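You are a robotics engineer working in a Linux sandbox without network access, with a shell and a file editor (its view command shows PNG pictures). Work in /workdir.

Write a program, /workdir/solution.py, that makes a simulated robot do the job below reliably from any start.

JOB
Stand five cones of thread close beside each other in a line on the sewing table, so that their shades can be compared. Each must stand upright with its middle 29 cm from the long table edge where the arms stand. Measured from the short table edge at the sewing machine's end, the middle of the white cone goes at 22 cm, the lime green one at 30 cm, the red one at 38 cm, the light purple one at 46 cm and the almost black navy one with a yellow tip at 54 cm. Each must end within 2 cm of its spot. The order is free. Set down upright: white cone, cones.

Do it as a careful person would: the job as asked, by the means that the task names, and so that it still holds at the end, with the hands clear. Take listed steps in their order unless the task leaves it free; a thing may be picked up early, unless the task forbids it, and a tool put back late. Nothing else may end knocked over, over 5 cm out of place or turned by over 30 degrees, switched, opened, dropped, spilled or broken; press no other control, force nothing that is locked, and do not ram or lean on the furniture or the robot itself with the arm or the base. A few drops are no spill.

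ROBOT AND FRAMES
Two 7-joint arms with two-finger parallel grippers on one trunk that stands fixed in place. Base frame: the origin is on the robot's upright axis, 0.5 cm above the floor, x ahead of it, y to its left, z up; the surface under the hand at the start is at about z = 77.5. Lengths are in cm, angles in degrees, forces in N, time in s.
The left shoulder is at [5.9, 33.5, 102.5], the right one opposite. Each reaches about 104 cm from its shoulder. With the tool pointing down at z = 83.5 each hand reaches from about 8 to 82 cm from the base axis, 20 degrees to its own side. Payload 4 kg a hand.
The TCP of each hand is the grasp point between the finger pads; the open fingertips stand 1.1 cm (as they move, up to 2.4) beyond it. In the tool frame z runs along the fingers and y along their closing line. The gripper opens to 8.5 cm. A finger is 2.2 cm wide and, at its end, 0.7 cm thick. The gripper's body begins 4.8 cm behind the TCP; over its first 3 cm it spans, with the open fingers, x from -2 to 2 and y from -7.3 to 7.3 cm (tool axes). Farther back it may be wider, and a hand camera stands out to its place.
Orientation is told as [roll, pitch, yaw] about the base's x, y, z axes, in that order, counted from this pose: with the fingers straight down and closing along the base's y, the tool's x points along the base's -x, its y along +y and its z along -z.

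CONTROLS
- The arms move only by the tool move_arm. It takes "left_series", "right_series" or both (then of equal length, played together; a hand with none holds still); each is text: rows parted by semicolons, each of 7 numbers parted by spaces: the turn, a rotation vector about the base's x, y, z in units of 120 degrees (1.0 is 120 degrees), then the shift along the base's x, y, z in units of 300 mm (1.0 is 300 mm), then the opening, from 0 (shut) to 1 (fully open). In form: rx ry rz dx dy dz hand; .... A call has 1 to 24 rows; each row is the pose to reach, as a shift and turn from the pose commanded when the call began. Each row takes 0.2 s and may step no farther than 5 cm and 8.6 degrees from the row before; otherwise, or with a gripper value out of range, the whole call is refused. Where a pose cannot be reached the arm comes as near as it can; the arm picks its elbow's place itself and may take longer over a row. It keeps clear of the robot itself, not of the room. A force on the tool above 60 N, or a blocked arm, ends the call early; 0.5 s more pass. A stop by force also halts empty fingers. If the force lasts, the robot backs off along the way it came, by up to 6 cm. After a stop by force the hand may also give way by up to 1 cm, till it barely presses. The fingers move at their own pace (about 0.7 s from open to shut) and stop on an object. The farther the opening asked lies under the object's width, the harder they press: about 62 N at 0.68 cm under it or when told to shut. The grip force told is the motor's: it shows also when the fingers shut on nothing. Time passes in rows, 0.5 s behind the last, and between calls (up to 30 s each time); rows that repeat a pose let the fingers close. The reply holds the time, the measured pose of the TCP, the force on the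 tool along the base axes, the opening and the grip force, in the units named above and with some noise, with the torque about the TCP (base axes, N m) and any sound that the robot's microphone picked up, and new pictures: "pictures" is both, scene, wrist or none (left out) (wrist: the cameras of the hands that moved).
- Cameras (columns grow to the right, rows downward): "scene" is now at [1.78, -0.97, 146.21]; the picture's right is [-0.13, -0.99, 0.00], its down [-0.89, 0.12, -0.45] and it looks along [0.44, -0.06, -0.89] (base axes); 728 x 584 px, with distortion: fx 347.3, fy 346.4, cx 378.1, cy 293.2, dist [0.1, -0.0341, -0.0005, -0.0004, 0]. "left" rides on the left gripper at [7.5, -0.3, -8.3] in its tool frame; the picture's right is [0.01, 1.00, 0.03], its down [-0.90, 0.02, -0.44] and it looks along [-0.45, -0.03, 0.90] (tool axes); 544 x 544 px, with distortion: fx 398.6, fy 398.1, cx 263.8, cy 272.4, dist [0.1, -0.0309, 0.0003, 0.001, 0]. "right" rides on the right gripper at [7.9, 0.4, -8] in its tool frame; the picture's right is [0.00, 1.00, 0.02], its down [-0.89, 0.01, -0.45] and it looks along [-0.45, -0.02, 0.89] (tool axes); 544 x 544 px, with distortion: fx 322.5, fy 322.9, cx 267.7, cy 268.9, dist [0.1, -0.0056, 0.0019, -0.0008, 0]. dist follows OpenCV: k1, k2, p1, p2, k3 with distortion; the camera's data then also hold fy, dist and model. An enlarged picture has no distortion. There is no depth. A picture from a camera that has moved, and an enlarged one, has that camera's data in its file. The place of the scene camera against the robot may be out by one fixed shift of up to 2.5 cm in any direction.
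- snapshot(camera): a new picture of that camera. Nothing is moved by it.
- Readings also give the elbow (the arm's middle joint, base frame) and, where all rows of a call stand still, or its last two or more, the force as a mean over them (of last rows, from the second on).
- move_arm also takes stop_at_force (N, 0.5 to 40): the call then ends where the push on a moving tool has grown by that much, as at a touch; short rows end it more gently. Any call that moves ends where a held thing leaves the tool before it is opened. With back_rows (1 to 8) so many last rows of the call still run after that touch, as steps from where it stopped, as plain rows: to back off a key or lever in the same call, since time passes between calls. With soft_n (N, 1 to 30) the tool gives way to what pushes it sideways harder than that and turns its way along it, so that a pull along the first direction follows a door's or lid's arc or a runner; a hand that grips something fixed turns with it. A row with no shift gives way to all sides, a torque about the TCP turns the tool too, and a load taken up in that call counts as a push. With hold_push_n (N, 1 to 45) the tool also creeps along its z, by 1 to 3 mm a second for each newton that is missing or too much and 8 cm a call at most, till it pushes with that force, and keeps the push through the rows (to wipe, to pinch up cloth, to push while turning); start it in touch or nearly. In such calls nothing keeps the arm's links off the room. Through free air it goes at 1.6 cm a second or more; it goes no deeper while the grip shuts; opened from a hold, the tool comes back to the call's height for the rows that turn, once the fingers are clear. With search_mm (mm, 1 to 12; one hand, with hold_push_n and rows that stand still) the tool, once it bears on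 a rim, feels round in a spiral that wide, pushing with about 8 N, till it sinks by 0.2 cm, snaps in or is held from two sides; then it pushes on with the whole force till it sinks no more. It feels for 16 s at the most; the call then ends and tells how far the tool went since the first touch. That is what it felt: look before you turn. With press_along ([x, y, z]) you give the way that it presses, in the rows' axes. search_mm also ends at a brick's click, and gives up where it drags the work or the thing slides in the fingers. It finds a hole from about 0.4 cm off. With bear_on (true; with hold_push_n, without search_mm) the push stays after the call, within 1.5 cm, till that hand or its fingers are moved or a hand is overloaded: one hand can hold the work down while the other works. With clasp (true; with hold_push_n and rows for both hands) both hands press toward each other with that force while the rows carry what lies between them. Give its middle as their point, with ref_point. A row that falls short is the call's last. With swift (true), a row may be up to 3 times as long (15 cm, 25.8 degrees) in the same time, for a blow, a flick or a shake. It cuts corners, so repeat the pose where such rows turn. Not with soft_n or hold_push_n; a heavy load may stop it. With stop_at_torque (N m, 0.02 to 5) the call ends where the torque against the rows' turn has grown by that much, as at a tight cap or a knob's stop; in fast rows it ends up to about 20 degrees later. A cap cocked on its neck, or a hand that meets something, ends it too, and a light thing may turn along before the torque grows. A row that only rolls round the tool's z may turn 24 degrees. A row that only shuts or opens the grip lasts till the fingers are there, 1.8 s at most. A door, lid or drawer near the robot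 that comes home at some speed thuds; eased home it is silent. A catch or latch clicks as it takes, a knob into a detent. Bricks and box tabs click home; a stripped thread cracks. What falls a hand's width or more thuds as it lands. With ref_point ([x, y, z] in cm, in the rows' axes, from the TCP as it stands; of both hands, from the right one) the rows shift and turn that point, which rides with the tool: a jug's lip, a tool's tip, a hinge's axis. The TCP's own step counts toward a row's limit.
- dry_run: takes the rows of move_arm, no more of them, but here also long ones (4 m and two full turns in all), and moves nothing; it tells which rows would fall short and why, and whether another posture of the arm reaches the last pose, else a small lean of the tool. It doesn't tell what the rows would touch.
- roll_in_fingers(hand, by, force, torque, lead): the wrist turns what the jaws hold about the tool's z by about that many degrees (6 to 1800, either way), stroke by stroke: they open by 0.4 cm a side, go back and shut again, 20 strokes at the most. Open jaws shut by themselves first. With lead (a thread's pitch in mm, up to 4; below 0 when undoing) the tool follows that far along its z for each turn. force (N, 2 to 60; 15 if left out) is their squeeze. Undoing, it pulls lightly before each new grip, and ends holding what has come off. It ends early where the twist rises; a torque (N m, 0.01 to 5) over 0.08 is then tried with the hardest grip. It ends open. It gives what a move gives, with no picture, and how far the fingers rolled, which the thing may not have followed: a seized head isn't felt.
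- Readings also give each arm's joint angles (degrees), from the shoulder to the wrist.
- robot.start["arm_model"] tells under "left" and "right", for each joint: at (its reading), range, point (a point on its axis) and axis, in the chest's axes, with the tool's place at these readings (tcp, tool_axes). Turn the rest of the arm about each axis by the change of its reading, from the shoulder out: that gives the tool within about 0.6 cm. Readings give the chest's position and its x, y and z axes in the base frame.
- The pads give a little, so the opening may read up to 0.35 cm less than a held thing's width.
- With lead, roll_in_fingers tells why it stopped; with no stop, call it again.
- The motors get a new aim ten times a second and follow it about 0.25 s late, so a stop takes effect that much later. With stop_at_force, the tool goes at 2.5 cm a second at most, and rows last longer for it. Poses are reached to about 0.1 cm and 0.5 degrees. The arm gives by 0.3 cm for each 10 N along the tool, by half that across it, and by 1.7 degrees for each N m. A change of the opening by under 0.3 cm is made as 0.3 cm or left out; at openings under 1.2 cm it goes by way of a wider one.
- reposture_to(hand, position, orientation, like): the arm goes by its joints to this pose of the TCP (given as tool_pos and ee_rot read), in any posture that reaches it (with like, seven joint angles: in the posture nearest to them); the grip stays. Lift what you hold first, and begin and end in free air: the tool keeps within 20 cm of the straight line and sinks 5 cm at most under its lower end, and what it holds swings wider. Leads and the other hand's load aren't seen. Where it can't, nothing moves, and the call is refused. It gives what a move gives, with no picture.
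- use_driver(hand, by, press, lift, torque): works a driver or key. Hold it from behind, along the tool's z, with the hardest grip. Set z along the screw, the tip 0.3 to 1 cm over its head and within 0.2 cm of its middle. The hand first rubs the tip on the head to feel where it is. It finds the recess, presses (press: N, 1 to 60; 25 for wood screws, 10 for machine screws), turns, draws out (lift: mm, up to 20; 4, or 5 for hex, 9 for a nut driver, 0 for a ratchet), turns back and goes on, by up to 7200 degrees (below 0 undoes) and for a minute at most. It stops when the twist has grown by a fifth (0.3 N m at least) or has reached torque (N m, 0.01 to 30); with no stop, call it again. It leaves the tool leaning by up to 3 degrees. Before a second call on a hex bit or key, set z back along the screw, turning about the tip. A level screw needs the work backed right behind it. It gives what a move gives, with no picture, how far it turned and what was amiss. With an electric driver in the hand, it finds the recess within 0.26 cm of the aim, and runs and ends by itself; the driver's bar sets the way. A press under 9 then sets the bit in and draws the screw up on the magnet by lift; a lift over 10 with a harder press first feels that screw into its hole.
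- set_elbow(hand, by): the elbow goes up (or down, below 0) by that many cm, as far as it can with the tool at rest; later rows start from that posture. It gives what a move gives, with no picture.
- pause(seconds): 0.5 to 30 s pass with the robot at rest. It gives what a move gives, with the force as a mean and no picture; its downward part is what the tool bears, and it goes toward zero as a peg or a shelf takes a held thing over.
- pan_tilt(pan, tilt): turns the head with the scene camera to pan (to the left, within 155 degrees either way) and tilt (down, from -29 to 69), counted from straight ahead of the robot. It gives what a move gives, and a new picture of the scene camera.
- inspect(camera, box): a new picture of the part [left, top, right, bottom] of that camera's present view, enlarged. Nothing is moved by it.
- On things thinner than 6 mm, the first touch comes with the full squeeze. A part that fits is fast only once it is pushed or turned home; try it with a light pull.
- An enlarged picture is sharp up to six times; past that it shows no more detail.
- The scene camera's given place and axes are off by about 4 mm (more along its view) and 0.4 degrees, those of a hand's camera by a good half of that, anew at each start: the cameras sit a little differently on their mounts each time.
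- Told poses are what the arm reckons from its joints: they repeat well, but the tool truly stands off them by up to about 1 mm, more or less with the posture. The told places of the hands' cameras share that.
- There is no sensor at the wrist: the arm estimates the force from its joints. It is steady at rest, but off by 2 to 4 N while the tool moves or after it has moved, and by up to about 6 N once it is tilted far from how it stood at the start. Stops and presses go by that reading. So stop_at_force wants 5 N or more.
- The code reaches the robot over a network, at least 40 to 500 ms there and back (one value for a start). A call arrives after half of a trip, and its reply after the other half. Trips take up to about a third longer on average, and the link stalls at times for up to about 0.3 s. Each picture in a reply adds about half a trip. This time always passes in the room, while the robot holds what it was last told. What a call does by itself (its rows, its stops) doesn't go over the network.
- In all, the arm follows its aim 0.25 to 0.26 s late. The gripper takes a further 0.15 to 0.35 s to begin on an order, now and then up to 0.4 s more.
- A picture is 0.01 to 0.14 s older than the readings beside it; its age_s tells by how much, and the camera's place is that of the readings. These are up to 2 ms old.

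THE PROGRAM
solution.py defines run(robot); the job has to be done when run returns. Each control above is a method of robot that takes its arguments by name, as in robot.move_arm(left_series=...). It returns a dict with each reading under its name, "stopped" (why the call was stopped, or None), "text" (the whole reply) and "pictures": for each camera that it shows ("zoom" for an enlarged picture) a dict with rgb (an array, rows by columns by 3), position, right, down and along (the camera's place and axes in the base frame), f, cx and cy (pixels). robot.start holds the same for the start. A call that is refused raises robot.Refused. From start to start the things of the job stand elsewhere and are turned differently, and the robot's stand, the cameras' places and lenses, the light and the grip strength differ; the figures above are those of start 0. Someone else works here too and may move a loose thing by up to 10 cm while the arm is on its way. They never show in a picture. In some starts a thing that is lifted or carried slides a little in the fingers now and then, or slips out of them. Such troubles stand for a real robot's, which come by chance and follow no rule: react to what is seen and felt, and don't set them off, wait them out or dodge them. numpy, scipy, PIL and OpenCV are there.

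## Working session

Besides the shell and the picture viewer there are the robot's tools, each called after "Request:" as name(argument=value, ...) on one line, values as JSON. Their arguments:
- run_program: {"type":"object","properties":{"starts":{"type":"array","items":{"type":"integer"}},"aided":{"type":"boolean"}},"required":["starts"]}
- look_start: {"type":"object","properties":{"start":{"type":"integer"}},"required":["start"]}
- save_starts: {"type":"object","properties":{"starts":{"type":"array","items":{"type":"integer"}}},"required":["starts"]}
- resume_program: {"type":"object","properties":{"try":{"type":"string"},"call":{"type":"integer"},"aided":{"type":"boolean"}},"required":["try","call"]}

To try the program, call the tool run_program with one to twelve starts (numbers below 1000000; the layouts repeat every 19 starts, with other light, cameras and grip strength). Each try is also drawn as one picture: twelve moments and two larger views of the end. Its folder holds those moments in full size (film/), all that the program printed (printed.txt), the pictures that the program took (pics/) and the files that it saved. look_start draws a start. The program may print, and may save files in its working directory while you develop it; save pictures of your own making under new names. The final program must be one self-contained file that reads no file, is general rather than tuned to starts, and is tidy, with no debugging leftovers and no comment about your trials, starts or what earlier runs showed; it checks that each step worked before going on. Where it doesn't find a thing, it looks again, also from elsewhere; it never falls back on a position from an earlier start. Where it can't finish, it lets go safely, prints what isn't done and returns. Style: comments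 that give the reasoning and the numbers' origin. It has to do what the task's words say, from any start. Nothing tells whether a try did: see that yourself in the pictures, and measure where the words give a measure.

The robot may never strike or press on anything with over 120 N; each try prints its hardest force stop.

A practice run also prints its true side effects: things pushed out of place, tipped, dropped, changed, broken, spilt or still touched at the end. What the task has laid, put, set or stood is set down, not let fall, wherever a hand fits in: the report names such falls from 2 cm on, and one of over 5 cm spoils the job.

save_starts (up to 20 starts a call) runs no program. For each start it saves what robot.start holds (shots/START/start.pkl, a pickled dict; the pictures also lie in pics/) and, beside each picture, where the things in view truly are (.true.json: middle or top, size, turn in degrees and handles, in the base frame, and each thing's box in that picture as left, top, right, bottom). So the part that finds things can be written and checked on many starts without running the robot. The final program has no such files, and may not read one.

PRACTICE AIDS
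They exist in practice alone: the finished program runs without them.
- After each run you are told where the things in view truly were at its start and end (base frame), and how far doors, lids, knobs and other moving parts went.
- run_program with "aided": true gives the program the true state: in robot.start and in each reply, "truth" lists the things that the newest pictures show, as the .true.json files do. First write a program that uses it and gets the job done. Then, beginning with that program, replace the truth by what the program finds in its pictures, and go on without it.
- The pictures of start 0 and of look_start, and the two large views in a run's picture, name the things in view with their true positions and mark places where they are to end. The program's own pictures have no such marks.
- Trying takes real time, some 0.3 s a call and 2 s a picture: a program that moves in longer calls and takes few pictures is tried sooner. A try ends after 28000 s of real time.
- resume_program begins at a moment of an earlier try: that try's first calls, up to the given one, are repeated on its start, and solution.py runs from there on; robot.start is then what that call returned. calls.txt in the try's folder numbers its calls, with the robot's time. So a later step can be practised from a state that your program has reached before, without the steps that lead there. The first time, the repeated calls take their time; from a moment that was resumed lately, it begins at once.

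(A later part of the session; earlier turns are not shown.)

```bash
cd /workdir && sed -n 400,760p dev/sol.py
```

```text
def edge_points(view, z, axis, sign):
    """Points where, going along a base axis in the sense of sign, something darker gives way to the table."""
    step, reach = 0.15, 5
    points, plan, seen = view.plan_view(view.log - np.log(view.table_colour + 20), z, step)
    level = cv2.GaussianBlur(plan[..., 2], (0, 0), 1.0)     # blue: floor and bench are brownish

    def ahead(image, count):
        return np.roll(image, -sign * count, axis)

    slope = ahead(level, 1) - ahead(level, -1)
    table_like = (np.ptp(plan, axis=2) < 0.2) & (level > -0.6)
    found = (ahead(level, reach) - ahead(level, -reach) > 0.3) & ahead(seen, reach) & ahead(seen, -reach)
    for count in (1, 2, 3):
        found &= (slope >= ahead(slope, count)) & (slope >= ahead(slope, -count)) & ahead(table_like, count * reach)
    return points[found]


def find_table(views, z):
    """The table from pictures of its two edges, or None if they don't show them meeting in a corner."""
    sets = []
    for axis, sign in ((0, 1), (1, -1)):
        points = [edge_points(view, z, axis, sign) for view in views]
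        # A camera's error grows with its distance.
        weights = [np.linalg.norm(p - view.origin, axis=1) ** -2 for p, view in zip(points, views)]
        sets.append((np.concatenate(points), np.concatenate(weights)))
    (long_points, long_weights), (short_points, short_weights) = sets
    if min(len(long_points), len(short_points)) < 100:
        return None
    band = 0.7      # the cameras disagree by up to that much

    def densest(offsets):
        offsets = np.sort(offsets)
        counts = np.searchsorted(offsets, offsets + band) - np.arange(len(offsets))
        return counts.max(), offsets[counts.argmax()] + band / 2

    # The robot faces the long edge, which is the longest straight run of such points.
    inward = max((np.array([np.cos(a), np.sin(a), 0]) for a in np.radians(np.arange(-20, 20, 0.25))),
                 key=lambda normal: densest(long_points @ normal)[0])
    on_long = np.abs(long_points @ inward - densest(long_points @ inward)[1]) < band
    slope, x0 = np.polyfit(long_points[on_long, 1], long_points[on_long, 0], 1, w=long_weights[on_long] ** 0.5)
    inward = unit(np.array([1, -slope, 0]))
    along = np.cross(inward, UP)
    foot = x0 * inward[0] * inward
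    # The short edge is square to it, at a place where the long one runs on to one side but not to the other.
    runs = np.sort(long_points[on_long] @ along)
    offsets, depths = short_points @ along, (short_points - foot) @ inward
    before, after = (np.searchsorted(runs, offsets + k + 5) - np.searchsorted(runs, offsets + k) for k in (-6.5, 0))
    possible = (after > 20) & (before < after / 4) & (depths > 0)
    if np.ptp(runs) < 40 or not possible.any():
        return None
    on_short = (np.abs(offsets - densest(offsets[possible])[1]) < band) & (depths > 0)
    # It has to show all the way from the corner, at 7 points to the cm in each picture.
    if np.histogram(depths[on_short], (0, 5, 10, 15))[0].min() < 15:
        return None
    return Table(foot + np.average(offsets[on_short], weights=short_weights[on_short]) * along + z * UP, inward)


# ---------------------------------------------------------------------------------------------- poses and room

def mirrored(pose, hand):
    return np.array(pose, float) * [1, SIDE[hand], 1, SIDE[hand], 1, SIDE[hand]]


def rotation(poses):
    """The turn of poses from 'fingers down, closing along y'."""
    lean = np.concatenate([poses[..., 3:5], np.zeros_like(poses[..., 5:])], -1)
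    return Rotation.from_rotvec(lean, degrees=True) * Rotation.from_rotvec(poses[..., 5:] * UP, degrees=True)


def tool_axes(poses):
    """The tool's x, y and z as columns."""
    return rotation(poses).as_matrix() * [-1, 1, -1]


def turn_between(a, b):
    """The shortest turn that takes the direction a to the direction b."""
    normal = np.cross(a, b)
    return Rotation.from_rotvec(unit(normal) * np.arctan2(np.linalg.norm(normal), a @ b))


def make_pose(position, turn, near_spin):
    """The pose with that position and turn whose spin lies within half a turn of near_spin."""
    lean = turn_between(UP, turn.apply(UP))
    spin = (lean.inv() * turn).as_rotvec(degrees=True)[2]
    return np.r_[position, lean.as_rotvec(degrees=True)[:2], near_spin + (spin - near_spin + 180) % 360 - 180]


def shifted(pose, shift):
    return pose + np.r_[shift, 0, 0, 0]


def backed_off(pose):
    return shifted(pose, -BACK_OFF * tool_axes(pose)[:, 2])


def steps(path, step, turn_step):
    """Poses along a path, from after its first pose on, at most step and turn_step apart."""
    poses = []
    for a, b in zip(path, path[1:]):
        turn = np.linalg.norm(b[3:5] - a[3:5]) + abs(b[5] - a[5])
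        count = int(np.ceil(max(np.linalg.norm(b[:3] - a[:3]) / step, turn / turn_step, 1)))
        poses.extend(a + (b - a) * k / count for k in range(1, count + 1))
    return np.array(poses)


def resting_pose(pose, cone, place, spin_by=0.0):
    """The pose that stands on a place the cone which is now held at pose, spun on by spin_by."""
    turn = Rotation.from_rotvec(spin_by * UP, degrees=True) * turn_between(cone.axis, UP)
    position = place + UP * LENGTH / 2 + turn.apply(pose[:3] - cone.middle)
    return make_pose(position, turn * rotation(pose), pose[5] + spin_by)


def carried(cone, pose, new_pose):
    """Where a cone that is held at pose is once the hand is at new_pose."""
    turn = rotation(new_pose) * rotation(pose).inv()
    return cone._replace(middle=new_pose[:3] + turn.apply(cone.middle - pose[:3]), axis=turn.apply(cone.axis))


def cone_spheres(cone):
    """A cone as rows of x, y, z and radius."""
    heights = np.array([2.0, 3.7, 5.4, 7.1, 8.8, 10.4])
    return np.c_[cone.middle + (heights[:, None] - LENGTH / 2) * cone.axis, [*radius_at(heights[:-1]), 1.3]]


def hand_spheres(gap):
    """The hand in tool axes, by the gripper's given measures: pads, finger links, knuckles, the housing on the
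    wrist (all on both sides), then the camera, the body and the wrist."""
    pad = gap / 2 + 0.1
    paired = [(0, pad, 0.9, 1.1), (0, pad + 0.2, -0.9, 1.2), (0, pad + 1.1, -3.2, 1.7), (0, 5.3, -6.5, 2.1),
              (0, 2, -6.8, 2.1), (5.5, 2.5, -15, 3)]
    single = [(7.8, 0, -8.8, 2.3), (0, 0, -10, 4), (0, 0, -15, 4.7), (0, 0, -22, 5), (0, 0, -30, 5.5)]
    return np.array(paired + [(x, -y, z, r) for x, y, z, r in paired] + single)


def grips(cone, hand, table):
    """Ways to take a cone, as (cost, pose). The hand leans only about its closing line, so the pads always
    lie flat on the winding."""
    usual = table.heading + 90 * SIDE[hand]
    if stands(cone):
        position = cone.middle + UP * (GRIP_HEIGHT - LENGTH / 2)
        for spin_by in (0, -25, 25, -50, 50, -75, 75, 100):
            for lean in (0, -20, 20):
                spin = usual + SIDE[hand] * spin_by
                turn = Rotation.from_euler("yz", [lean, spin], degrees=True)
                yield abs(spin_by) / 10 + abs(lean), make_pose(position, turn, spin)
        return
    # A lying cone is taken near its centre of mass with the hand leaning over its tip; once the cone stands,
    # the hand leans the other way by the rest of the right angle. The TCP stays high enough for the pads'
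    # corners, which reach 2.4 cm below it, to clear the table.
    heading = np.degrees(np.arctan2(cone.axis[1], cone.axis[0]))
    for height in (6.3, 4.8):
        position = (cone.middle + (height - LENGTH / 2) * cone.axis) * [1, 1, 0] + (table.z + 2.9) * UP
        for lean in (45, 35, 25, 12):
            for flip in (0, 180):
                turn = Rotation.from_euler("zyz", [flip, lean, heading], degrees=True)
                pose = make_pose(position, turn, 150 * SIDE[hand])
                yield (45 - lean) / 3 + (6.3 - height) * 6 + abs(pose[5] - usual) / 30, pose


# ---------------------------------------------------------------------------------------------- the arms

class Arm:
    """One arm with its gripper and camera. Every move is checked against the readings."""

    def __init__(self, robot, hand):
        self.robot, self.hand = robot, hand
        self.reading = robot.start
        self.opening = 1.0
        model = robot.start["arm_model"][hand]
        shoulder, elbow, wrist = (np.array(model["point"][k]) for k in (1, 3, 5))
        self.shoulder = shoulder + robot.start["chest position"]
        self.links = [np.linalg.norm(d) for d in (elbow - shoulder, wrist - elbow, model["tcp"] - wrist)]

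    @property
    def pose(self):
        turn = Rotation.from_euler("xyz", self.reading[self.hand + "_ee_rot"], degrees=True)
        # In the posture used here the last joint allows spins from about -30 to 330 (right hand: mirrored).
        return make_pose(self.reading[self.hand + "_tool_pos"], turn, 150 * SIDE[self.hand])

    @property
    def gap(self):
        return self.reading[self.hand + "_finger_gap"]

    @property
    def holds(self):
        """Whether the shut fingers have any part of a cone between them, be it only the tip."""
        return self.opening == 0 and self.gap > R_TIP

    def view(self):
        return View(self.robot.snapshot(camera=self.hand)["pictures"][self.hand])

    def is_at(self, pose):
        turned = np.degrees((rotation(pose) * rotation(self.pose).inv()).magnitude())
        return np.linalg.norm(pose[:3] - self.pose[:3]) < 0.5 and turned < 2.5

    def series(self, poses):
        turns = (rotation(poses) * rotation(self.pose).inv()).as_rotvec(degrees=True) / 120
        rows = np.c_[turns, (poses[:, :3] - self.pose[:3]) / 30, np.full(len(poses), self.opening)]
        return {self.hand + "_series": "; ".join(" ".join(f"{v:.5f}" for v in row) for row in rows)}

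    def drive(self, pose, step, **options):
        """Goes straight toward a pose by rows of step cm. Tells whether it got there without a stop."""
        poses = steps([self.pose, pose], step, 7.5)
        for rows in np.array_split(poses, int(np.ceil(len(poses) / 22))):
            self.reading = self.robot.move_arm(**self.series(rows), **options)
            if self.reading["stopped"] or "out of reach" in self.reading["text"]:
                break
        return not self.reading["stopped"] and self.is_at(pose)

    def go(self, pose, step=3.5, **options):
        # One more try takes up what is left when the arm was still settling.
        if not self.drive(pose, step, **options) and (self.reading["stopped"] or not self.drive(pose, step, **options)):
            raise Mishap(self.reading["stopped"] or f"the {self.hand} hand fell short")

    def set_gap(self, gap):
        self.opening = gap / FULL_GAP
        self.reading = self.robot.move_arm(**{self.hand + "_series": f"0 0 0 0 0 0 {self.opening:.3f}"})

    def reposture(self, pose):
        """Goes by the joints to a pose high over the table, in the posture from which the table is best reached."""
        if self.is_at(pose):
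            return
        request = dict(hand=self.hand, position=pose[:3].tolist(), like=list(POSTURE),
                       orientation=rotation(pose).as_euler("xyz", degrees=True).tolist())
        try:
            self.reading = self.robot.reposture_to(**request)
        except self.robot.Refused:
            self.drive(pose, 3.5)

    def view_from(self, pose):
        """A picture from one of the left hand's poses, mirrored for the right; the hand ends at its look pose."""
        self.reposture(mirrored(pose, self.hand))
        self.robot.pause(seconds=0.5)       # a picture is older than its camera's place, so the arm must be still
        view = self.view()
        self.reposture(mirrored(LOOK_POSE, self.hand))
        return view

    def suits(self, pose):
        """A quick estimate of whether the arm, elbow up, reaches a pose with room at its joints."""
        upper, fore, hand = self.links
        pointing = tool_axes(pose)[:, 2]
        to_wrist = pose[:3] - hand * pointing - self.shoulder
        span, ahead = np.linalg.norm(to_wrist), unit(to_wrist)
        # At 24.3 cm the elbow is at its end; the wrist bends by 117 degrees at most.
        if not 25.5 < span < upper + fore - 2:
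            return False
        part = (upper ** 2 - fore ** 2 + span ** 2) / (2 * span)
        to_elbow = part * ahead + np.sqrt(upper ** 2 - part ** 2) * unit(UP - ahead[2] * ahead)
        return unit(to_wrist - to_elbow) @ pointing > np.cos(np.radians(110))

    def reaches(self, path):
        """Whether the arm can follow a path from where it is."""
        poses = steps([self.pose, *path], 100, 60)
        try:
            return "every row is in reach" in self.robot.dry_run(**self.series(poses))["text"]
        except self.robot.Refused:
            return False


# ---------------------------------------------------------------------------------------------- the job

class Job:
    def __init__(self, robot):
        self.robot = robot
        self.arms = {hand: Arm(robot, hand) for hand in SIDE}
        self.table = None
        self.scene_box, self.scene_shift = None, np.zeros(3)
        self.cones = {}         # by colour, as last seen
        self.settled = {}       # where the overview saw cones that a close look found on their spots
        self.mirages = []       # what the overview took for lying cones and a close look didn't

    # ---- looking

    def measure_table(self):
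        """Finds the table's height and edges with the hand cameras, from more places if need be."""
        for arm in self.arms.values():
            arm.drive(shifted(arm.pose, UP * max(0, EDGE_POSE[2] + 3 - arm.pose[2])), 3.5)
        z = 78.0    # the job's figure, within about 1 cm; it only serves to recognise the tips
        sightings = []
        for count, pose in enumerate((EDGE_POSE, LOOK_POSE, *SEARCH_POSES), 1):
            for arm in self.arms.values():
                view = arm.view_from(pose)
                sightings.append((view, standing_cones(view, z)))
            # From the third pose on, both hands have seen the same cones, and so their sight lines cross widely.
            level = tip_height(sightings) if count >= 3 else None
            if level is not None and abs(level - LENGTH - z) < 3:
                self.table = find_table([view for view, _ in sightings], level - LENGTH)
                if self.table:
                    return
        raise Mishap("the table's height and edges weren't found")

    def aim_scene_camera(self):
        """Frames the work. The camera's told place may be 2.5 cm out, so it is shifted till it sees the tips
        where the hand cameras do."""
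        whole = View(self.robot.pan_tilt(pan=0, tilt=58)["pictures"]["scene"])
        corners = [self.table.point(along, inward) + UP * height
                   for along in (0, 88) for inward in (0, 40) for height in (0, LENGTH)]
        pixels = np.clip(whole.project(np.array(corners)), 0, whole.size - 1)
        self.scene_box = [int(v) for v in (*pixels.min(0), *pixels.max(0))]
        cones, view = self.standing_in([arm.view() for arm in self.arms.values()]), self.scene_view()
        matrix, vector = 0.02 * np.eye(3), np.zeros(3)      # the small prior settles the shift along the view
        for colour, seen in standing_cones(view, self.table.z).items():
            # A slanting view makes up to 5 cm of that shift; a cone that is farther off was moved meanwhile.
            if colour in cones and apart(seen.middle, cones[colour].middle) < 5:
                ray = unit(seen.middle + UP * LENGTH / 2 - view.origin)
                across = np.eye(3) - np.outer(ray, ray)
                matrix += across
                vector += across @ (cones[colour].middle - seen.middle)
        self.scene_shift = np.linalg.solve(matrix, vector)

    def scene_view(self):
        """The scene camera's picture of the work, enlarged so that the tips' holes show."""
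        return View(self.robot.inspect(camera="scene", box=self.scene_box)["pictures"]["zoom"], self.scene_shift)

    def standing_in(self, views):
        """Standing cones by colour; where pictures agree on one, their mean, else the later picture's word."""
        seen = {}
        for view in views:
            for colour, cone in standing_cones(view, self.table.z).items():
                if self.table.carries(cone.middle):
                    seen[colour] = [c for c in seen.get(colour, []) if apart(c.middle, cone.middle) < 2] + [cone]
        return {colour: cones[-1]._replace(middle=np.mean([c.middle for c in cones], 0))
                for colour, cones in seen.items()}

    def cones_in(self, views, wanted):
        """All standing cones in the pictures, and those of the wanted colours that lie."""
        standing, lying = self.standing_in(views), {}
        missing = set(wanted) - set(standing)
        for view in views if missing else ():
            for colour, cone in lying_cones(view, self.table, [*standing.values(), *self.mirages]).items():
                if colour in missing and (colour not in lying or cone.match > lying[colour].match):
                    lying[colour] = cone
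        return {**lying, **standing}

    def survey(self):
        """Finds all cones afresh, from other places too if some don't show from the look poses."""
        self.cones = self.cones_in([self.scene_view()] + [arm.view() for arm in self.arms.values()], SPOT_ALONG)
        for pose in SEARCH_POSES:
            for arm in self.arms.values():
                missing = set(SPOT_ALONG) - set(self.cones)
                if missing:
                    self.cones = {**self.cones_in([arm.view_from(pose)], missing), **self.cones}

    def look_closely(self, arm, colour):
        """Updates the cones under a hand and returns the one of that colour."""
        seen = self.cones_in([arm.view()], [colour])
        self.cones.update(seen)
        if colour not in seen:
            if not stands(self.cones[colour]):
                self.mirages.append(self.cones[colour])
            raise Mishap(f"the {colour} cone isn't where it was seen")
        return seen[colour]

    # ---- planning

    def spot(self, colour):
        return self.table.point(SPOT_ALONG[colour], SPOT_INWARD)

    def on_spot(self, colour):
```

```bash
cd /workdir && sed -n 760,1100p dev/sol.py; cat dev/build.py dev/harness.py dev/inj_topple.py dev/brief.py
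```

```text
    def on_spot(self, colour):
        cone = self.cones.get(colour)
        if cone is None or not stands(cone):
            return False
        unmoved = colour in self.settled and apart(cone.middle, self.settled[colour]) < 0.3
        return unmoved or apart(cone.middle, self.spot(colour)) < ON_SPOT

    def obstacles(self, colour):
        return np.reshape([cone_spheres(cone) for other, cone in self.cones.items() if other != colour], (-1, 4))

    def room_at(self, colour, points):
        """How far points are from the axes of the other cones, as seen from above."""
        return apart(points[..., None, :], self.obstacles(colour)).min(-1, initial=np.inf)

    def clearance(self, colour, path, gap, grip=None):
        """The least room along a path between the hand, with the cone if it is held as at grip, and the other
        cones. Negative also if the hand would come near the table or low over its far part."""
        spheres = hand_spheres(gap)
        bulky = np.flatnonzero(spheres[:, 3] > 2)
        if grip is not None:
            held = cone_spheres(self.cones[colour])
            spheres = np.r_[spheres, np.c_[(held[:, :3] - grip[:3]) @ tool_axes(grip), held[:, 3]]]
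        poses = steps([path[0], *path], 1.0, 6)
        centres = poses[:, None, :3] + spheres[:, :3] @ np.swapaxes(tool_axes(poses), 1, 2)
        radii = spheres[:, 3]
        over_table = centres[..., 2] - radii - self.table.z
        too_far = (self.table.depth(centres) + radii > CLEAR_DEPTH) & (over_table < FREE_HEIGHT - 5)
        if over_table[:, bulky].min() < CLEARANCE or too_far.any():
            return -1.0
        others = self.obstacles(colour)
        distances = np.linalg.norm(centres[:, :, None] - others[:, :3], axis=-1)
        return (distances - radii[:, None] - others[:, 3]).min(initial=np.inf)

    def ways(self, colour, start, end):
        """Lists of places that lead from start to end round the other cones, the roomy and short ones first."""
        vias = [self.table.point(along, inward) for along in range(6, 84, 3) for inward in range(5, 35, 3)]
        before = end - 8 * self.table.inward     # from here a cone enters the line squarely
        ways = []
        for group in ([[start, end]], [[start, before, end]], [[start, via, end] for via in vias],
                      [[start, via, before, end] for via in vias]):
            corners = np.array(group)
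            points = np.concatenate([corners[:, :-1] + t * np.diff(corners, axis=1) for t in np.linspace(0, 1, 20)], 1)
            # Two cones touch at 4.4 cm between their axes; more than twice the clearance is no gain.
            tightness = np.maximum(2 * R_LOW + 2 * CLEARANCE - self.room_at(colour, points), 0)
            length = apart(corners[:, 1:], corners[:, :-1]).sum(1)
            cost = length + 10 * tightness.max(1) + 20 * tightness.mean(1) + 2 * corners.shape[1]
            ways += [(cost[k], corners[k]) for k in np.argsort(cost)[:3]]
        return [way for _, way in sorted(ways, key=lambda way: way[0])]

    def route(self, colour, grip, rest, place):
        """The poses from a grip to just over its resting pose, or None if there is no room."""
        cone = self.cones[colour]
        under = cone.middle * [1, 1, 0] + self.table.z * UP
        lift = CARRY_LIFT * UP
        # Cones that stand close at either end can't be given more room than they have.
        wanted = min(CLEARANCE, *(self.clearance(colour, [pose], 2 * R_LOW, grip) - 0.3 for pose in (grip, rest)))
        for way in self.ways(colour, under, place):
            if stands(cone):
                spins = np.linspace(0, rest[5] - grip[5], len(way))
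                path = [resting_pose(grip, cone, via + lift, spin) for via, spin in zip(way, spins)]
            else:
                # It is carried as it lies and righted over its place, where the foot swings down within the lift.
                path = [shifted(grip, via - under + lift) for via in way] + [shifted(rest, lift)]
            if self.clearance(colour, [grip, *path], 2 * R_LOW, grip) > max(wanted, -0.5):
                return path
        return None

    def approach(self, grip):
        """The poses before a grip: the hand takes its lean and spin above all cones, then comes straight down."""
        near = backed_off(grip)
        return [shifted(near, UP * max(0, self.table.z + GRIP_HEIGHT + BACK_OFF - near[2])), near]

    def plan(self, colour, places):
        """The easiest way to stand a cone on one of the places (earlier ones preferred), or None."""
        cone = self.cones[colour]

        def access_cost(arm, pose):
            """What it costs to get the open fingers to a pose or away from it; infinite where they can't."""
            path = [*self.approach(pose), pose]
            room = self.clearance(colour, path, WORK_GAP) if all(arm.suits(p) for p in path) else -1
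            return 30 * max(CLEARANCE - room, 0) + apart(pose, arm.shoulder) / 4 if room > 0.3 else np.inf

        options = []
        for arm in self.arms.values():
            takes = [(cost + access_cost(arm, grip), grip) for cost, grip in grips(cone, arm.hand, self.table)]
            for cost, grip in sorted((take for take in takes if take[0] < np.inf), key=lambda take: take[0])[:8]:
                for rank, place in enumerate(places):
                    for spin_by in (0, -25, 25, -50, 50, -90, 90, -135, 135):
                        rest = resting_pose(grip, cone, place, spin_by)
                        if -10 < SIDE[arm.hand] * rest[5] < 310:
                            total = cost + 3 * rank + abs(spin_by) / 12 + access_cost(arm, rest)
                            options.append((total, Plan(arm, grip, rest, place)))
        for total, plan in sorted(options, key=lambda option: option[0])[:80]:
            path = self.route(colour, plan.grip, plan.rest, plan.place) if total < np.inf else None
            if path and plan.arm.reaches([*self.approach(plan.grip), plan.grip, *path, plan.rest, backed_off(plan.rest)]):
                return plan
        return None

    def free_places(self, colour, near):
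        """Bare places in front of the line with room all round, nearest to a point first."""
        places = [self.table.point(along, inward) for along in range(12, 70, 6) for inward in (10, 15, 20)]
        return sorted((p for p in places if self.room_at(colour, p) > 8), key=lambda p: apart(p, near))[:6]

    def spot_is_free(self, colour):
        return self.room_at(colour, self.spot(colour)) > 2 * R_LOW + CLEARANCE

    def next_move(self, todo):
        """The colour to move and its plan: lying cones first, then short ways, making room when nothing else goes."""
        todo = sorted(todo, key=lambda c: (stands(self.cones[c]), apart(self.cones[c].middle, self.spot(c))))
        for colour in todo:
            if stands(self.cones[colour]):
                plan = self.plan(colour, [self.spot(colour)]) if self.spot_is_free(colour) else None
            else:
                plan = self.plan(colour, self.free_places(colour, self.cones[colour].middle))
            if plan:
                return colour, plan
        for colour in todo:
            # In the way is the cone on the spot or else one right beside the cone. Failing that, neither hand
            # reaches both the cone and its spot, and it is handed on by way of a place near the spot.
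            crowded = self.cones[colour].middle if self.spot_is_free(colour) else self.spot(colour)
            near = {c: apart(crowded, cone_spheres(cone)).min() for c, cone in self.cones.items() if c != colour}
            for blocker in [c for c in sorted(near, key=near.get) if near[c] < 10] + [colour]:
                places = self.free_places(blocker, self.spot(blocker))
                plan = self.plan(blocker, [p for p in places if apart(p, self.cones[blocker].middle) > 5])
                if plan:
                    return blocker, plan
        return None, None

    # ---- acting

    def inspect_lying(self, colour):
        """Which end is the tip is only sure from close above."""
        middle = self.cones[colour].middle
        arm = min(self.arms.values(), key=lambda a: abs(apart(a.shoulder, middle) - 40))
        # The camera rides 7.5 cm to the inner side of the hand; this puts the cone nearly under it.
        arm.go(mirrored((0, 3, 20, -12, 0, 90), arm.hand) + np.r_[middle[:2], self.table.z, 0, 0, 0])
        self.look_closely(arm, colour)
        self.withdraw(arm)

    def take(self, colour, plan):
        """Grips a cone after a look from just above and another with the fingers round it. Returns it as it is
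        held, or None if the close look finds it on its spot after all."""
        arm, expected = plan.arm, self.cones[colour]
        arm.opening = WORK_GAP / FULL_GAP
        arm.go(self.approach(plan.grip)[0])
        cone = self.look_closely(arm, colour) if stands(expected) else expected
        if apart(cone.middle, expected.middle) > 1.5 or stands(cone) != stands(expected):
            raise Mishap(f"the {colour} cone has moved")
        if stands(cone) and max(apart(p, self.spot(colour)) for p in (cone.middle, plan.place)) < 0.7 * ON_SPOT:
            self.settled[colour] = expected.middle
            return None
        grip = shifted(plan.grip, cone.middle - expected.middle)
        if self.clearance(colour, [backed_off(grip), grip], WORK_GAP) < 0:
            raise Mishap(f"another cone is now too near the {colour} one")
        arm.go(backed_off(grip))
        arm.go(grip, stop_at_force=8)
        seen = fit(arm.view(), cone.middle, cone.axis, 0.3 * np.eye(3))
        if seen.match < GOOD_MATCH or apart(seen.middle, cone.middle) > 1.0:
            raise Mishap(f"the {colour} cone isn't between the fingers")
        arm.set_gap(0)
        if not HELD_GAP[0] < arm.gap < HELD_GAP[1]:
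            raise Mishap(f"the fingers didn't close on the {colour} cone")
        # The pads have drawn the cone to their middle.
        closing = tool_axes(arm.pose)[:, 1]
        return cone._replace(middle=cone.middle - closing * ((cone.middle - arm.pose[:3]) @ closing))

    def carry(self, colour, plan, cone):
        """Carries a gripped cone to just over its place."""
        arm = plan.arm
        grip, gap, at_grip = arm.pose, arm.gap, arm.view()
        # Someone may have moved another cone since the overview.
        self.cones.update(self.standing_in([self.scene_view()] + [a.view() for a in self.arms.values() if a is not arm]))
        self.cones[colour] = cone
        rest = resting_pose(grip, cone, plan.place, plan.rest[5] - resting_pose(grip, cone, plan.place)[5])
        path = self.route(colour, grip, rest, plan.place)
        if not path or self.clearance(colour, [rest, backed_off(rest)], WORK_GAP) < 0 or not arm.reaches([*path, rest]):
            raise Mishap(f"the way for the {colour} cone is no longer free")
        for pose in steps([grip, *path], CHECK_STEP, 30):
            arm.go(pose, step=CHECK_STEP / 2)
            # The winding tapers by too little for the gap to tell any but a long slide; the camera tells all.
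            if gap - arm.gap > 2 * TAPER * CARRY_LIFT or tip_shift(at_grip, arm.view(), cone) > MAX_SLIDE:
                raise Mishap(f"the {colour} cone slipped in the fingers")

    def set_down(self, arm, cone):
        """Lowers a held cone until the table bears it."""
        spheres = cone_spheres(cone)
        z = arm.pose[2] - (spheres[:, 2] - spheres[:, 3]).min() + self.table.z
        # The force reading drifts by up to 4 N, so a stop well above z is tested once more, and harder.
        for force in (6, 10):
            arm.drive(shifted(arm.pose, UP * (z - 1.5 - arm.pose[2])), 3.5, stop_at_force=force)
            if arm.pose[2] < z + 0.3 or not arm.holds:
                return

    def withdraw(self, arm):
        """Lets go, backs out along the fingers, rises over everything and returns to the look pose."""
        look = mirrored(LOOK_POSE, arm.hand)
        if arm.opening == 0:
            arm.set_gap(WORK_GAP)
        if arm.pose[2] < self.table.z + LENGTH + 4:
            arm.drive(backed_off(arm.pose), 2.5)
        for height, share in ((GRIP_HEIGHT + BACK_OFF, 0), (FREE_HEIGHT, 0.3)):
            if arm.pose[2] < self.table.z + height - 1:
                toward_look = share * (look - arm.pose)[:3] * [1, 1, 0]
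                arm.drive(shifted(arm.pose, toward_look + UP * (self.table.z + height - arm.pose[2])), 3.5)
        if arm.opening < 1:
            arm.set_gap(FULL_GAP)
        arm.reposture(look)

    def move(self, colour, plan):
        cone = self.take(colour, plan)
        if cone is None:
            return
        grip = plan.arm.pose
        try:
            self.carry(colour, plan, cone)
        finally:
            # If the carrying ended early, the cone is set down where it is rather than let fall.
            if plan.arm.holds:
                self.set_down(plan.arm, carried(cone, grip, plan.arm.pose))

    def work(self):
        """Rounds of looking and moving one cone, until a look shows all five on their spots."""
        self.measure_table()
        self.aim_scene_camera()
        for rounds_left in range(MAX_ROUNDS, -1, -1):
            self.survey()
            todo = [colour for colour in self.cones if not self.on_spot(colour)]
            if not todo or not rounds_left:
                return
            try:
                for colour in [c for c in todo if not stands(self.cones[c])]:
                    self.inspect_lying(colour)
                colour, plan = self.next_move(todo)
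                if plan is None:
                    return
                self.move(colour, plan)
            except (Mishap, self.robot.Refused) as trouble:
                print(f"Looking again: {trouble}")
            finally:
                for arm in self.arms.values():
                    self.withdraw(arm)

    def report(self):
        for colour in SPOT_ALONG:
            cone = self.cones.get(colour)
            if cone is None:
                print(f"Not done: the {colour} cone wasn't found.")
            elif not stands(cone):
                print(f"Not done: the {colour} cone lies on the table.")
            else:
                verdict = "Done" if self.on_spot(colour) else "Not done"
                print(f"{verdict}: the {colour} cone stands {apart(cone.middle, self.spot(colour)):.1f} cm from its spot.")


def run(robot):
    job = Job(robot)
    try:
        job.work()
    except (Mishap, robot.Refused) as trouble:
        print(f"Stopped: {trouble}")
    job.report()
import sys
s=open('/workdir/dev/sol.py').read()
if len(sys.argv)>1:
    h=open('/workdir/dev/harness.py').read()
    if len(sys.argv)>2: h=h.replace('#INJECT',open(sys.argv[2]).read())
    s+=h
compile(s,'solution.py','exec')
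open('/workdir/solution.py','w').write(s)


# ======================= practice harness (never part of the final program) =======================
import json, time, traceback
_run = run
LOG, TXT = [], []
STATE = dict(truth=[], table=None, t=0.0, read={}, n=0, tag='start')
def say(*a): TXT.append(f"{STATE['t']:6.1f} #{STATE['n']} " + ' '.join(str(x) for x in a))
def r2(x): return np.round(np.asarray(x, float), 2).tolist()
def note(L):
    if 'time_s' in L: STATE['t'] = L['time_s']
    if 'left_tool_pos' in L: STATE['read'] = {k: v for k, v in L.items() if k.startswith(('left_', 'right_', 'time'))}
    if L.get('pictures') and 'truth' in L:
        STATE['truth'] = [t for t in L['truth'] if 'cone' in t['name']]
        if len(STATE['truth']) == 5: STATE['all'] = STATE['truth']
        for t in L['truth']:
            if t['name'] == 'table behind the tape measure': STATE['table'] = t
    for c in L.get('pictures') or {}:
        LOG.append(dict(cam=c, tag=STATE['tag'], truth=[t for t in L.get('truth', []) if 'cone' in t['name'] or 'table' in t['name']], read=STATE['read']))
class Proxy:
    def __init__(s, r): s._r, s.start, s.Refused = r, r.start, r.Refused; note(r.start)
    def __getattr__(s, name):
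        f = getattr(s._r, name)
        def call(**kw):
            STATE['n'] += 1
            try: L = f(**kw)
            except s.Refused as e:
                say(name, 'REFUSED', str(e)[:300]); raise
            note(L)
            if name in ('move_arm', 'reposture_to'):
                h = kw.get('hand') or ('left' if 'left_series' in kw else 'right')
                extra = [l for l in L['text'].split('\n') if not l.startswith(('left_', 'right_', 'time', 'chest', 'head')) and 'joints allow' not in l]
                say('   ', name[:4], h, L[h + '_tool_pos'], L[h + '_ee_rot'], 'gap', L[h + '_finger_gap'], L[h + '_finger_force'], 'F', L[h + '_ft_force'], 'J', L[h + '_joint angles'], extra or '')
            elif name == 'dry_run': say('   ', 'dry', L['text'][:200].replace('\n', ' | '))
            elif name in ('snapshot', 'inspect'): say('   ', name, kw['camera'], 'pic', len(LOG) - 1)
            return L
        return call
def true_table():
    T = STATE['table']; a = np.radians(T['yaw'] - 90); ex = np.array([np.cos(a), np.sin(a), 0])
    return Table(np.array(T['top']) - 30.5 * ex - 38 * np.cross(ex, UP), ex)
def err(cone):
    if not STATE['truth']: return r2(cone.middle), r2(cone.axis), round(cone.match, 2)
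    t = min(STATE['truth'], key=lambda t: np.linalg.norm(cone.middle - t['centre']))
    return 'at', r2(cone.middle[:2]), 'err', r2(cone.middle - t['centre']), 'tilt', round(float(np.degrees(np.arccos(cone.axis[2]))), 1), t['tilt'], 'm', round(cone.match, 2)
def wrap(name, after=None):
    f = getattr(Job, name)
    def g(self, *a, **k):
        old, STATE['tag'] = STATE['tag'], name; t0 = time.process_time()
        try: out = f(self, *a, **k)
        except Exception as e:
            say(name, 'RAISED', repr(e)); raise
        finally: STATE['tag'] = old
        say(name.upper(), f'cpu {time.process_time() - t0:.1f}', after(self, out, *a, **k) if after else '')
        return out
    setattr(Job, name, g)
def table_report(j, out):
    if STATE['table'] is None: return r2(j.table.corner), j.table.heading
    T = true_table(); e = [j.spot(c) - T.point(a, 29) for c, a in SPOT_ALONG.items()]
    msg = f"spot err white {r2(e[0])} navy {r2(e[4])} scene shift {r2(j.scene_shift)}"
    print(msg); return msg
wrap('measure_table'); wrap('aim_scene_camera', table_report)
wrap('survey', lambda j, out, *a: ''.join(f'\n            {c} {err(k)} off {apart(k.middle, j.spot(c)):.2f}' for c, k in j.cones.items()))
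wrap('next_move', lambda j, out, todo: (todo, out[0], out[1] and (out[1].arm.hand, r2(out[1].grip), r2(out[1].rest))))
wrap('look_closely', lambda j, out, *a: err(out))
_shift = tip_shift
def tip_shift(before, now, cone):
    out = _shift(before, now, cone)
    t = min(STATE['truth'], key=lambda t: np.linalg.norm(now.origin + 13 * now.axes[2] - t['centre'])) if STATE['truth'] else {}
    say('SHIFT', round(float(out), 2), 'true lift', t and round(t['foot_top_z'][0] - STATE['table']['top'][2], 1), 'tilt', t.get('tilt')); return out
wrap('take'); wrap('carry'); wrap('set_down')
_print = print
def print(*a):
    say('PRINT', *a)
    if not str(a[0]).startswith('Done'): _print(*a)
def inject(): pass
#INJECT
def run(robot):
    try:
        inject(); _run(Proxy(robot))
    except Exception:
        print(traceback.format_exc()[-900:])
    finally:
        if STATE['table'] and 'all' in STATE:
            T = true_table()
            print('TRUE off', [round(float(apart(np.array(t['centre']), T.point(a, 29))), 1) for t, a in zip(STATE['all'], SPOT_ALONG.values())], 'tilt', [t['tilt'] for t in STATE['all']], 'rounds', sum('NEXT_MOVE' in l for l in TXT))
        json.dump(LOG, open('log.json', 'w')); open('steps.txt', 'w').write('\n'.join(TXT) + '\n')
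def inject():
    global tip_shift
    S = dict(move=0, k=0, rng=None)
    move, down, shift = Job.move, Job.set_down, tip_shift
    def my_move(self, colour, plan):
        if S['rng'] is None:
            S['rng'] = np.random.default_rng(int(self.robot.start['left_tool_pos'][0] * 100 + self.robot.start['pictures']['left']['f'])); S['when'] = [int(S['rng'].integers(1, 3)), int(S['rng'].integers(5, 8))]
        S['move'] += 1; S['k'] = 0; S['early'] = S['rng'].integers(4, 14)
        S['do'] = S['move'] in S['when'] and stands(self.cones[colour])
        if S['do']: print('TOPPLE', colour)
        return move(self, colour, plan)
    def tip_shift(*a):
        S['k'] += 1
        return 9 if S['do'] and S['k'] == S['early'] else shift(*a)
    def my_down(self, arm, cone):
        if S['do']:
            a = S['rng'].uniform(0, 2 * np.pi)
            arm.drive(arm.pose + [0, 0, 0, 26 * np.cos(a), 26 * np.sin(a), 0], 2)
        down(self, arm, cone)
    Job.move, Job.set_down = my_move, my_down
import sys,re
L=open(sys.argv[1]+'/steps.txt').read().split('\n'); a,b=int(sys.argv[2]),int(sys.argv[3]); full=len(sys.argv)>4; n=0
for l in L:
    if 'SURVEY' in l: n+=1
    if not a<=n<=b: continue
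    if re.search('inspect scene|snapshot|TAKE|CARRY|SET_DOWN|RAISED',l): continue
    if re.search(r'  (move|repo|dry) |SHIFT',l) and not full and not re.search('out of reach|left the tool|heard|dry (?!every)|REFUSED',l): continue
    if l.startswith('      ') and "'tilt', 0.0, 0," in l and not re.search(r"'err', \[[^]]*[1-9]\d*\.\d",l): continue
    l=re.sub(r' J \[[^]]*\]','',l) if not (full and sys.argv[4]=='J') else l
    l=re.sub(r"cpu [\d.]+ (\(\[[^]]*\], )?",'',l); l=re.sub(r"[',()]",'',l); l=re.sub(r'(\.\d)\d\b(?!.{0,10}$)',r'\1',l); l=re.sub(' +',' ',l)
    print((f'R{n}' if 'SURVEY' in l else '')+l[:230])
```

```bash
cd /workdir && cat runs/011_start10/printed.txt; python dev/brief.py runs/011_start10 1 9 | cut -c1-200 | head -90
```

```text
spot err white [-0.15, 0.64, -0.67] navy [-0.1, 0.64, -0.67] scene shift [-1.09, 0.02, -2.09]
TOPPLE white
Looking again: the white cone slipped in the fingers
Looking again: the white cone slipped in the fingers
Looking again: the white cone slipped in the fingers
Looking again: the white cone slipped in the fingers
Looking again: the white cone slipped in the fingers
Looking again: the white cone slipped in the fingers
Looking again: the white cone slipped in the fingers
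Looking again: the white cone slipped in the fingers
Looking again: the white cone slipped in the fingers
Looking again: the white cone slipped in the fingers
Looking again: the white cone slipped in the fingers
TRUE off [0.3, 0.1, 0.2, 1.0, 0.9] tilt [0, 0, 0, 0, 0] rounds 16
R1 38.4 #29 SURVEY 
 38.4 #30 NEXT_MOVE white left [40.9 31.1 86.3 0.0 0.0 95.1] [55.3 26.9 86.3 0.0 0.0 95.1]
 38.4 #30 PRINT TOPPLE white
 43.2 #32 LOOK_CLOSELY at [40.9 31.4] err [-0.0 0.4 -0.6] tilt 0.0 0 m 0.49
 66.0 #60 move left [55.3 27.0 88.1] [12.0 23.4 97.5] gap 2.7 0.1 F [1.6 -0.5 0.2] [stopped in row 1 left hand: the held thing left the tool; the commanded pose is now the measured one]
 68.3 #61 PRINT Looking again: the white cone slipped in the fingers
R2 76.9 #70 SURVEY 
 white at [58.7 32.3] err [-0.0 0.4 -0.6] tilt 92.8 91 m 0.43 off 6.43
 81.8 #72 LOOK_CLOSELY at [58.8 32.5] err [0.0 0.6 -0.6] tilt 92.8 91 m 0.42
 85.8 #75 NEXT_MOVE white left [59.0 33.0 81.2 -43.2 12.5 73.7] [44.8 35.3 84.5 35.9 -31.51 48.76]
 112.0 #104 PRINT Looking again: the white cone slipped in the fingers
R3 120.9 #113 SURVEY 
 white at [45.6 36.6] err [-0.0 0.4 -0.6] tilt 92.8 92 m 0.55 off 13.75
 125.5 #115 LOOK_CLOSELY at [45.6 36.8] err [-0.0 0.6 -0.6] tilt 92.8 92 m 0.43
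 129.4 #118 NEXT_MOVE white left [45.8 37.4 81.2 -42.7 14.2 71.6] [44.8 35.4 84.5 34.7 -32.84 46.6]
 149.4 #137 PRINT Looking again: the white cone slipped in the fingers
R4 158.0 #146 SURVEY 
 white at [45.6 36.5] err [-0.1 0.4 -0.6] tilt 92.8 92 m 0.56 off 13.72
 162.6 #148 LOOK_CLOSELY at [45.6 36.7] err [-0.0 0.6 -0.6] tilt 92.8 92 m 0.43
 166.4 #151 NEXT_MOVE white left [45.8 37.3 81.2 -42.6 14.3 71.4] [44.8 35.4 84.5 34.6 -32.92 46.46]
 185.9 #170 PRINT Looking again: the white cone slipped in the fingers
R5 196.3 #179 SURVEY 
 white at [45.5 36.4] err [-0.0 0.4 -0.6] tilt 92.8 92 m 0.56 off 13.65
 201.1 #181 LOOK_CLOSELY at [45.6 36.6] err [0.0 0.6 -0.6] tilt 92.8 92 m 0.43
 204.9 #184 NEXT_MOVE white left [45.8 37.1 81.2 -42.4 14.8 70.7] [44.8 35.4 84.5 34.2 -33.35 45.75]
 224.6 #203 PRINT Looking again: the white cone slipped in the fingers
R6 233.4 #212 SURVEY 
 white at [45.6 36.5] err [-0.0 0.4 -0.6] tilt 92.8 92 m 0.55 off 13.69
 238.1 #214 LOOK_CLOSELY at [45.6 36.7] err [-0.0 0.6 -0.6] tilt 92.8 92 m 0.42
 241.9 #217 NEXT_MOVE white left [45.8 37.3 81.2 -42.2 15.6 69.6] [44.8 35.4 84.5 33.6 -33.98 44.68]
 261.4 #236 PRINT Looking again: the white cone slipped in the fingers
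R7 270.2 #245 SURVEY 
 white at [45.6 36.5] err [-0.0 0.4 -0.6] tilt 92.8 92 m 0.56 off 13.66
 274.9 #247 LOOK_CLOSELY at [45.6 36.3] err [-0.0 0.2 -0.6] tilt 92.8 92 m 0.41
 278.9 #250 NEXT_MOVE white left [45.8 36.8 81.2 -41.5 17.2 67.4] [45.9 35.2 84.5 42.4 22.04 117.46]
 301.2 #273 PRINT Looking again: the white cone slipped in the fingers
R8 310.3 #282 SURVEY 
 white at [44.9 40.1] err [-0.1 0.5 -0.6] tilt 92.8 92 m 0.53 off 16.82
 315.0 #284 LOOK_CLOSELY at [45.0 40.2] err [-0.0 0.6 -0.6] tilt 92.8 92 m 0.43
 318.8 #287 NEXT_MOVE white left [45.2 40.8 81.2 -42.7 14.0 71.8] [44.8 35.3 84.5 34.8 -32.67 46.88]
 339.5 #308 PRINT Looking again: the white cone slipped in the fingers
R9 348.2 #317 SURVEY 
 white at [45.4 36.4] err [-0.1 0.4 -0.6] tilt 92.8 92 m 0.55 off 13.75
 352.9 #319 LOOK_CLOSELY at [45.5 36.6] err [-0.0 0.6 -0.6] tilt 92.8 92 m 0.42
 358.3 #322 NEXT_MOVE white left [45.7 37.1 81.2 -42.2 15.5 69.7] [44.8 35.4 84.5 33.6 -33.95 44.74]
 377.4 #341 PRINT Looking again: the white cone slipped in the fingers
```

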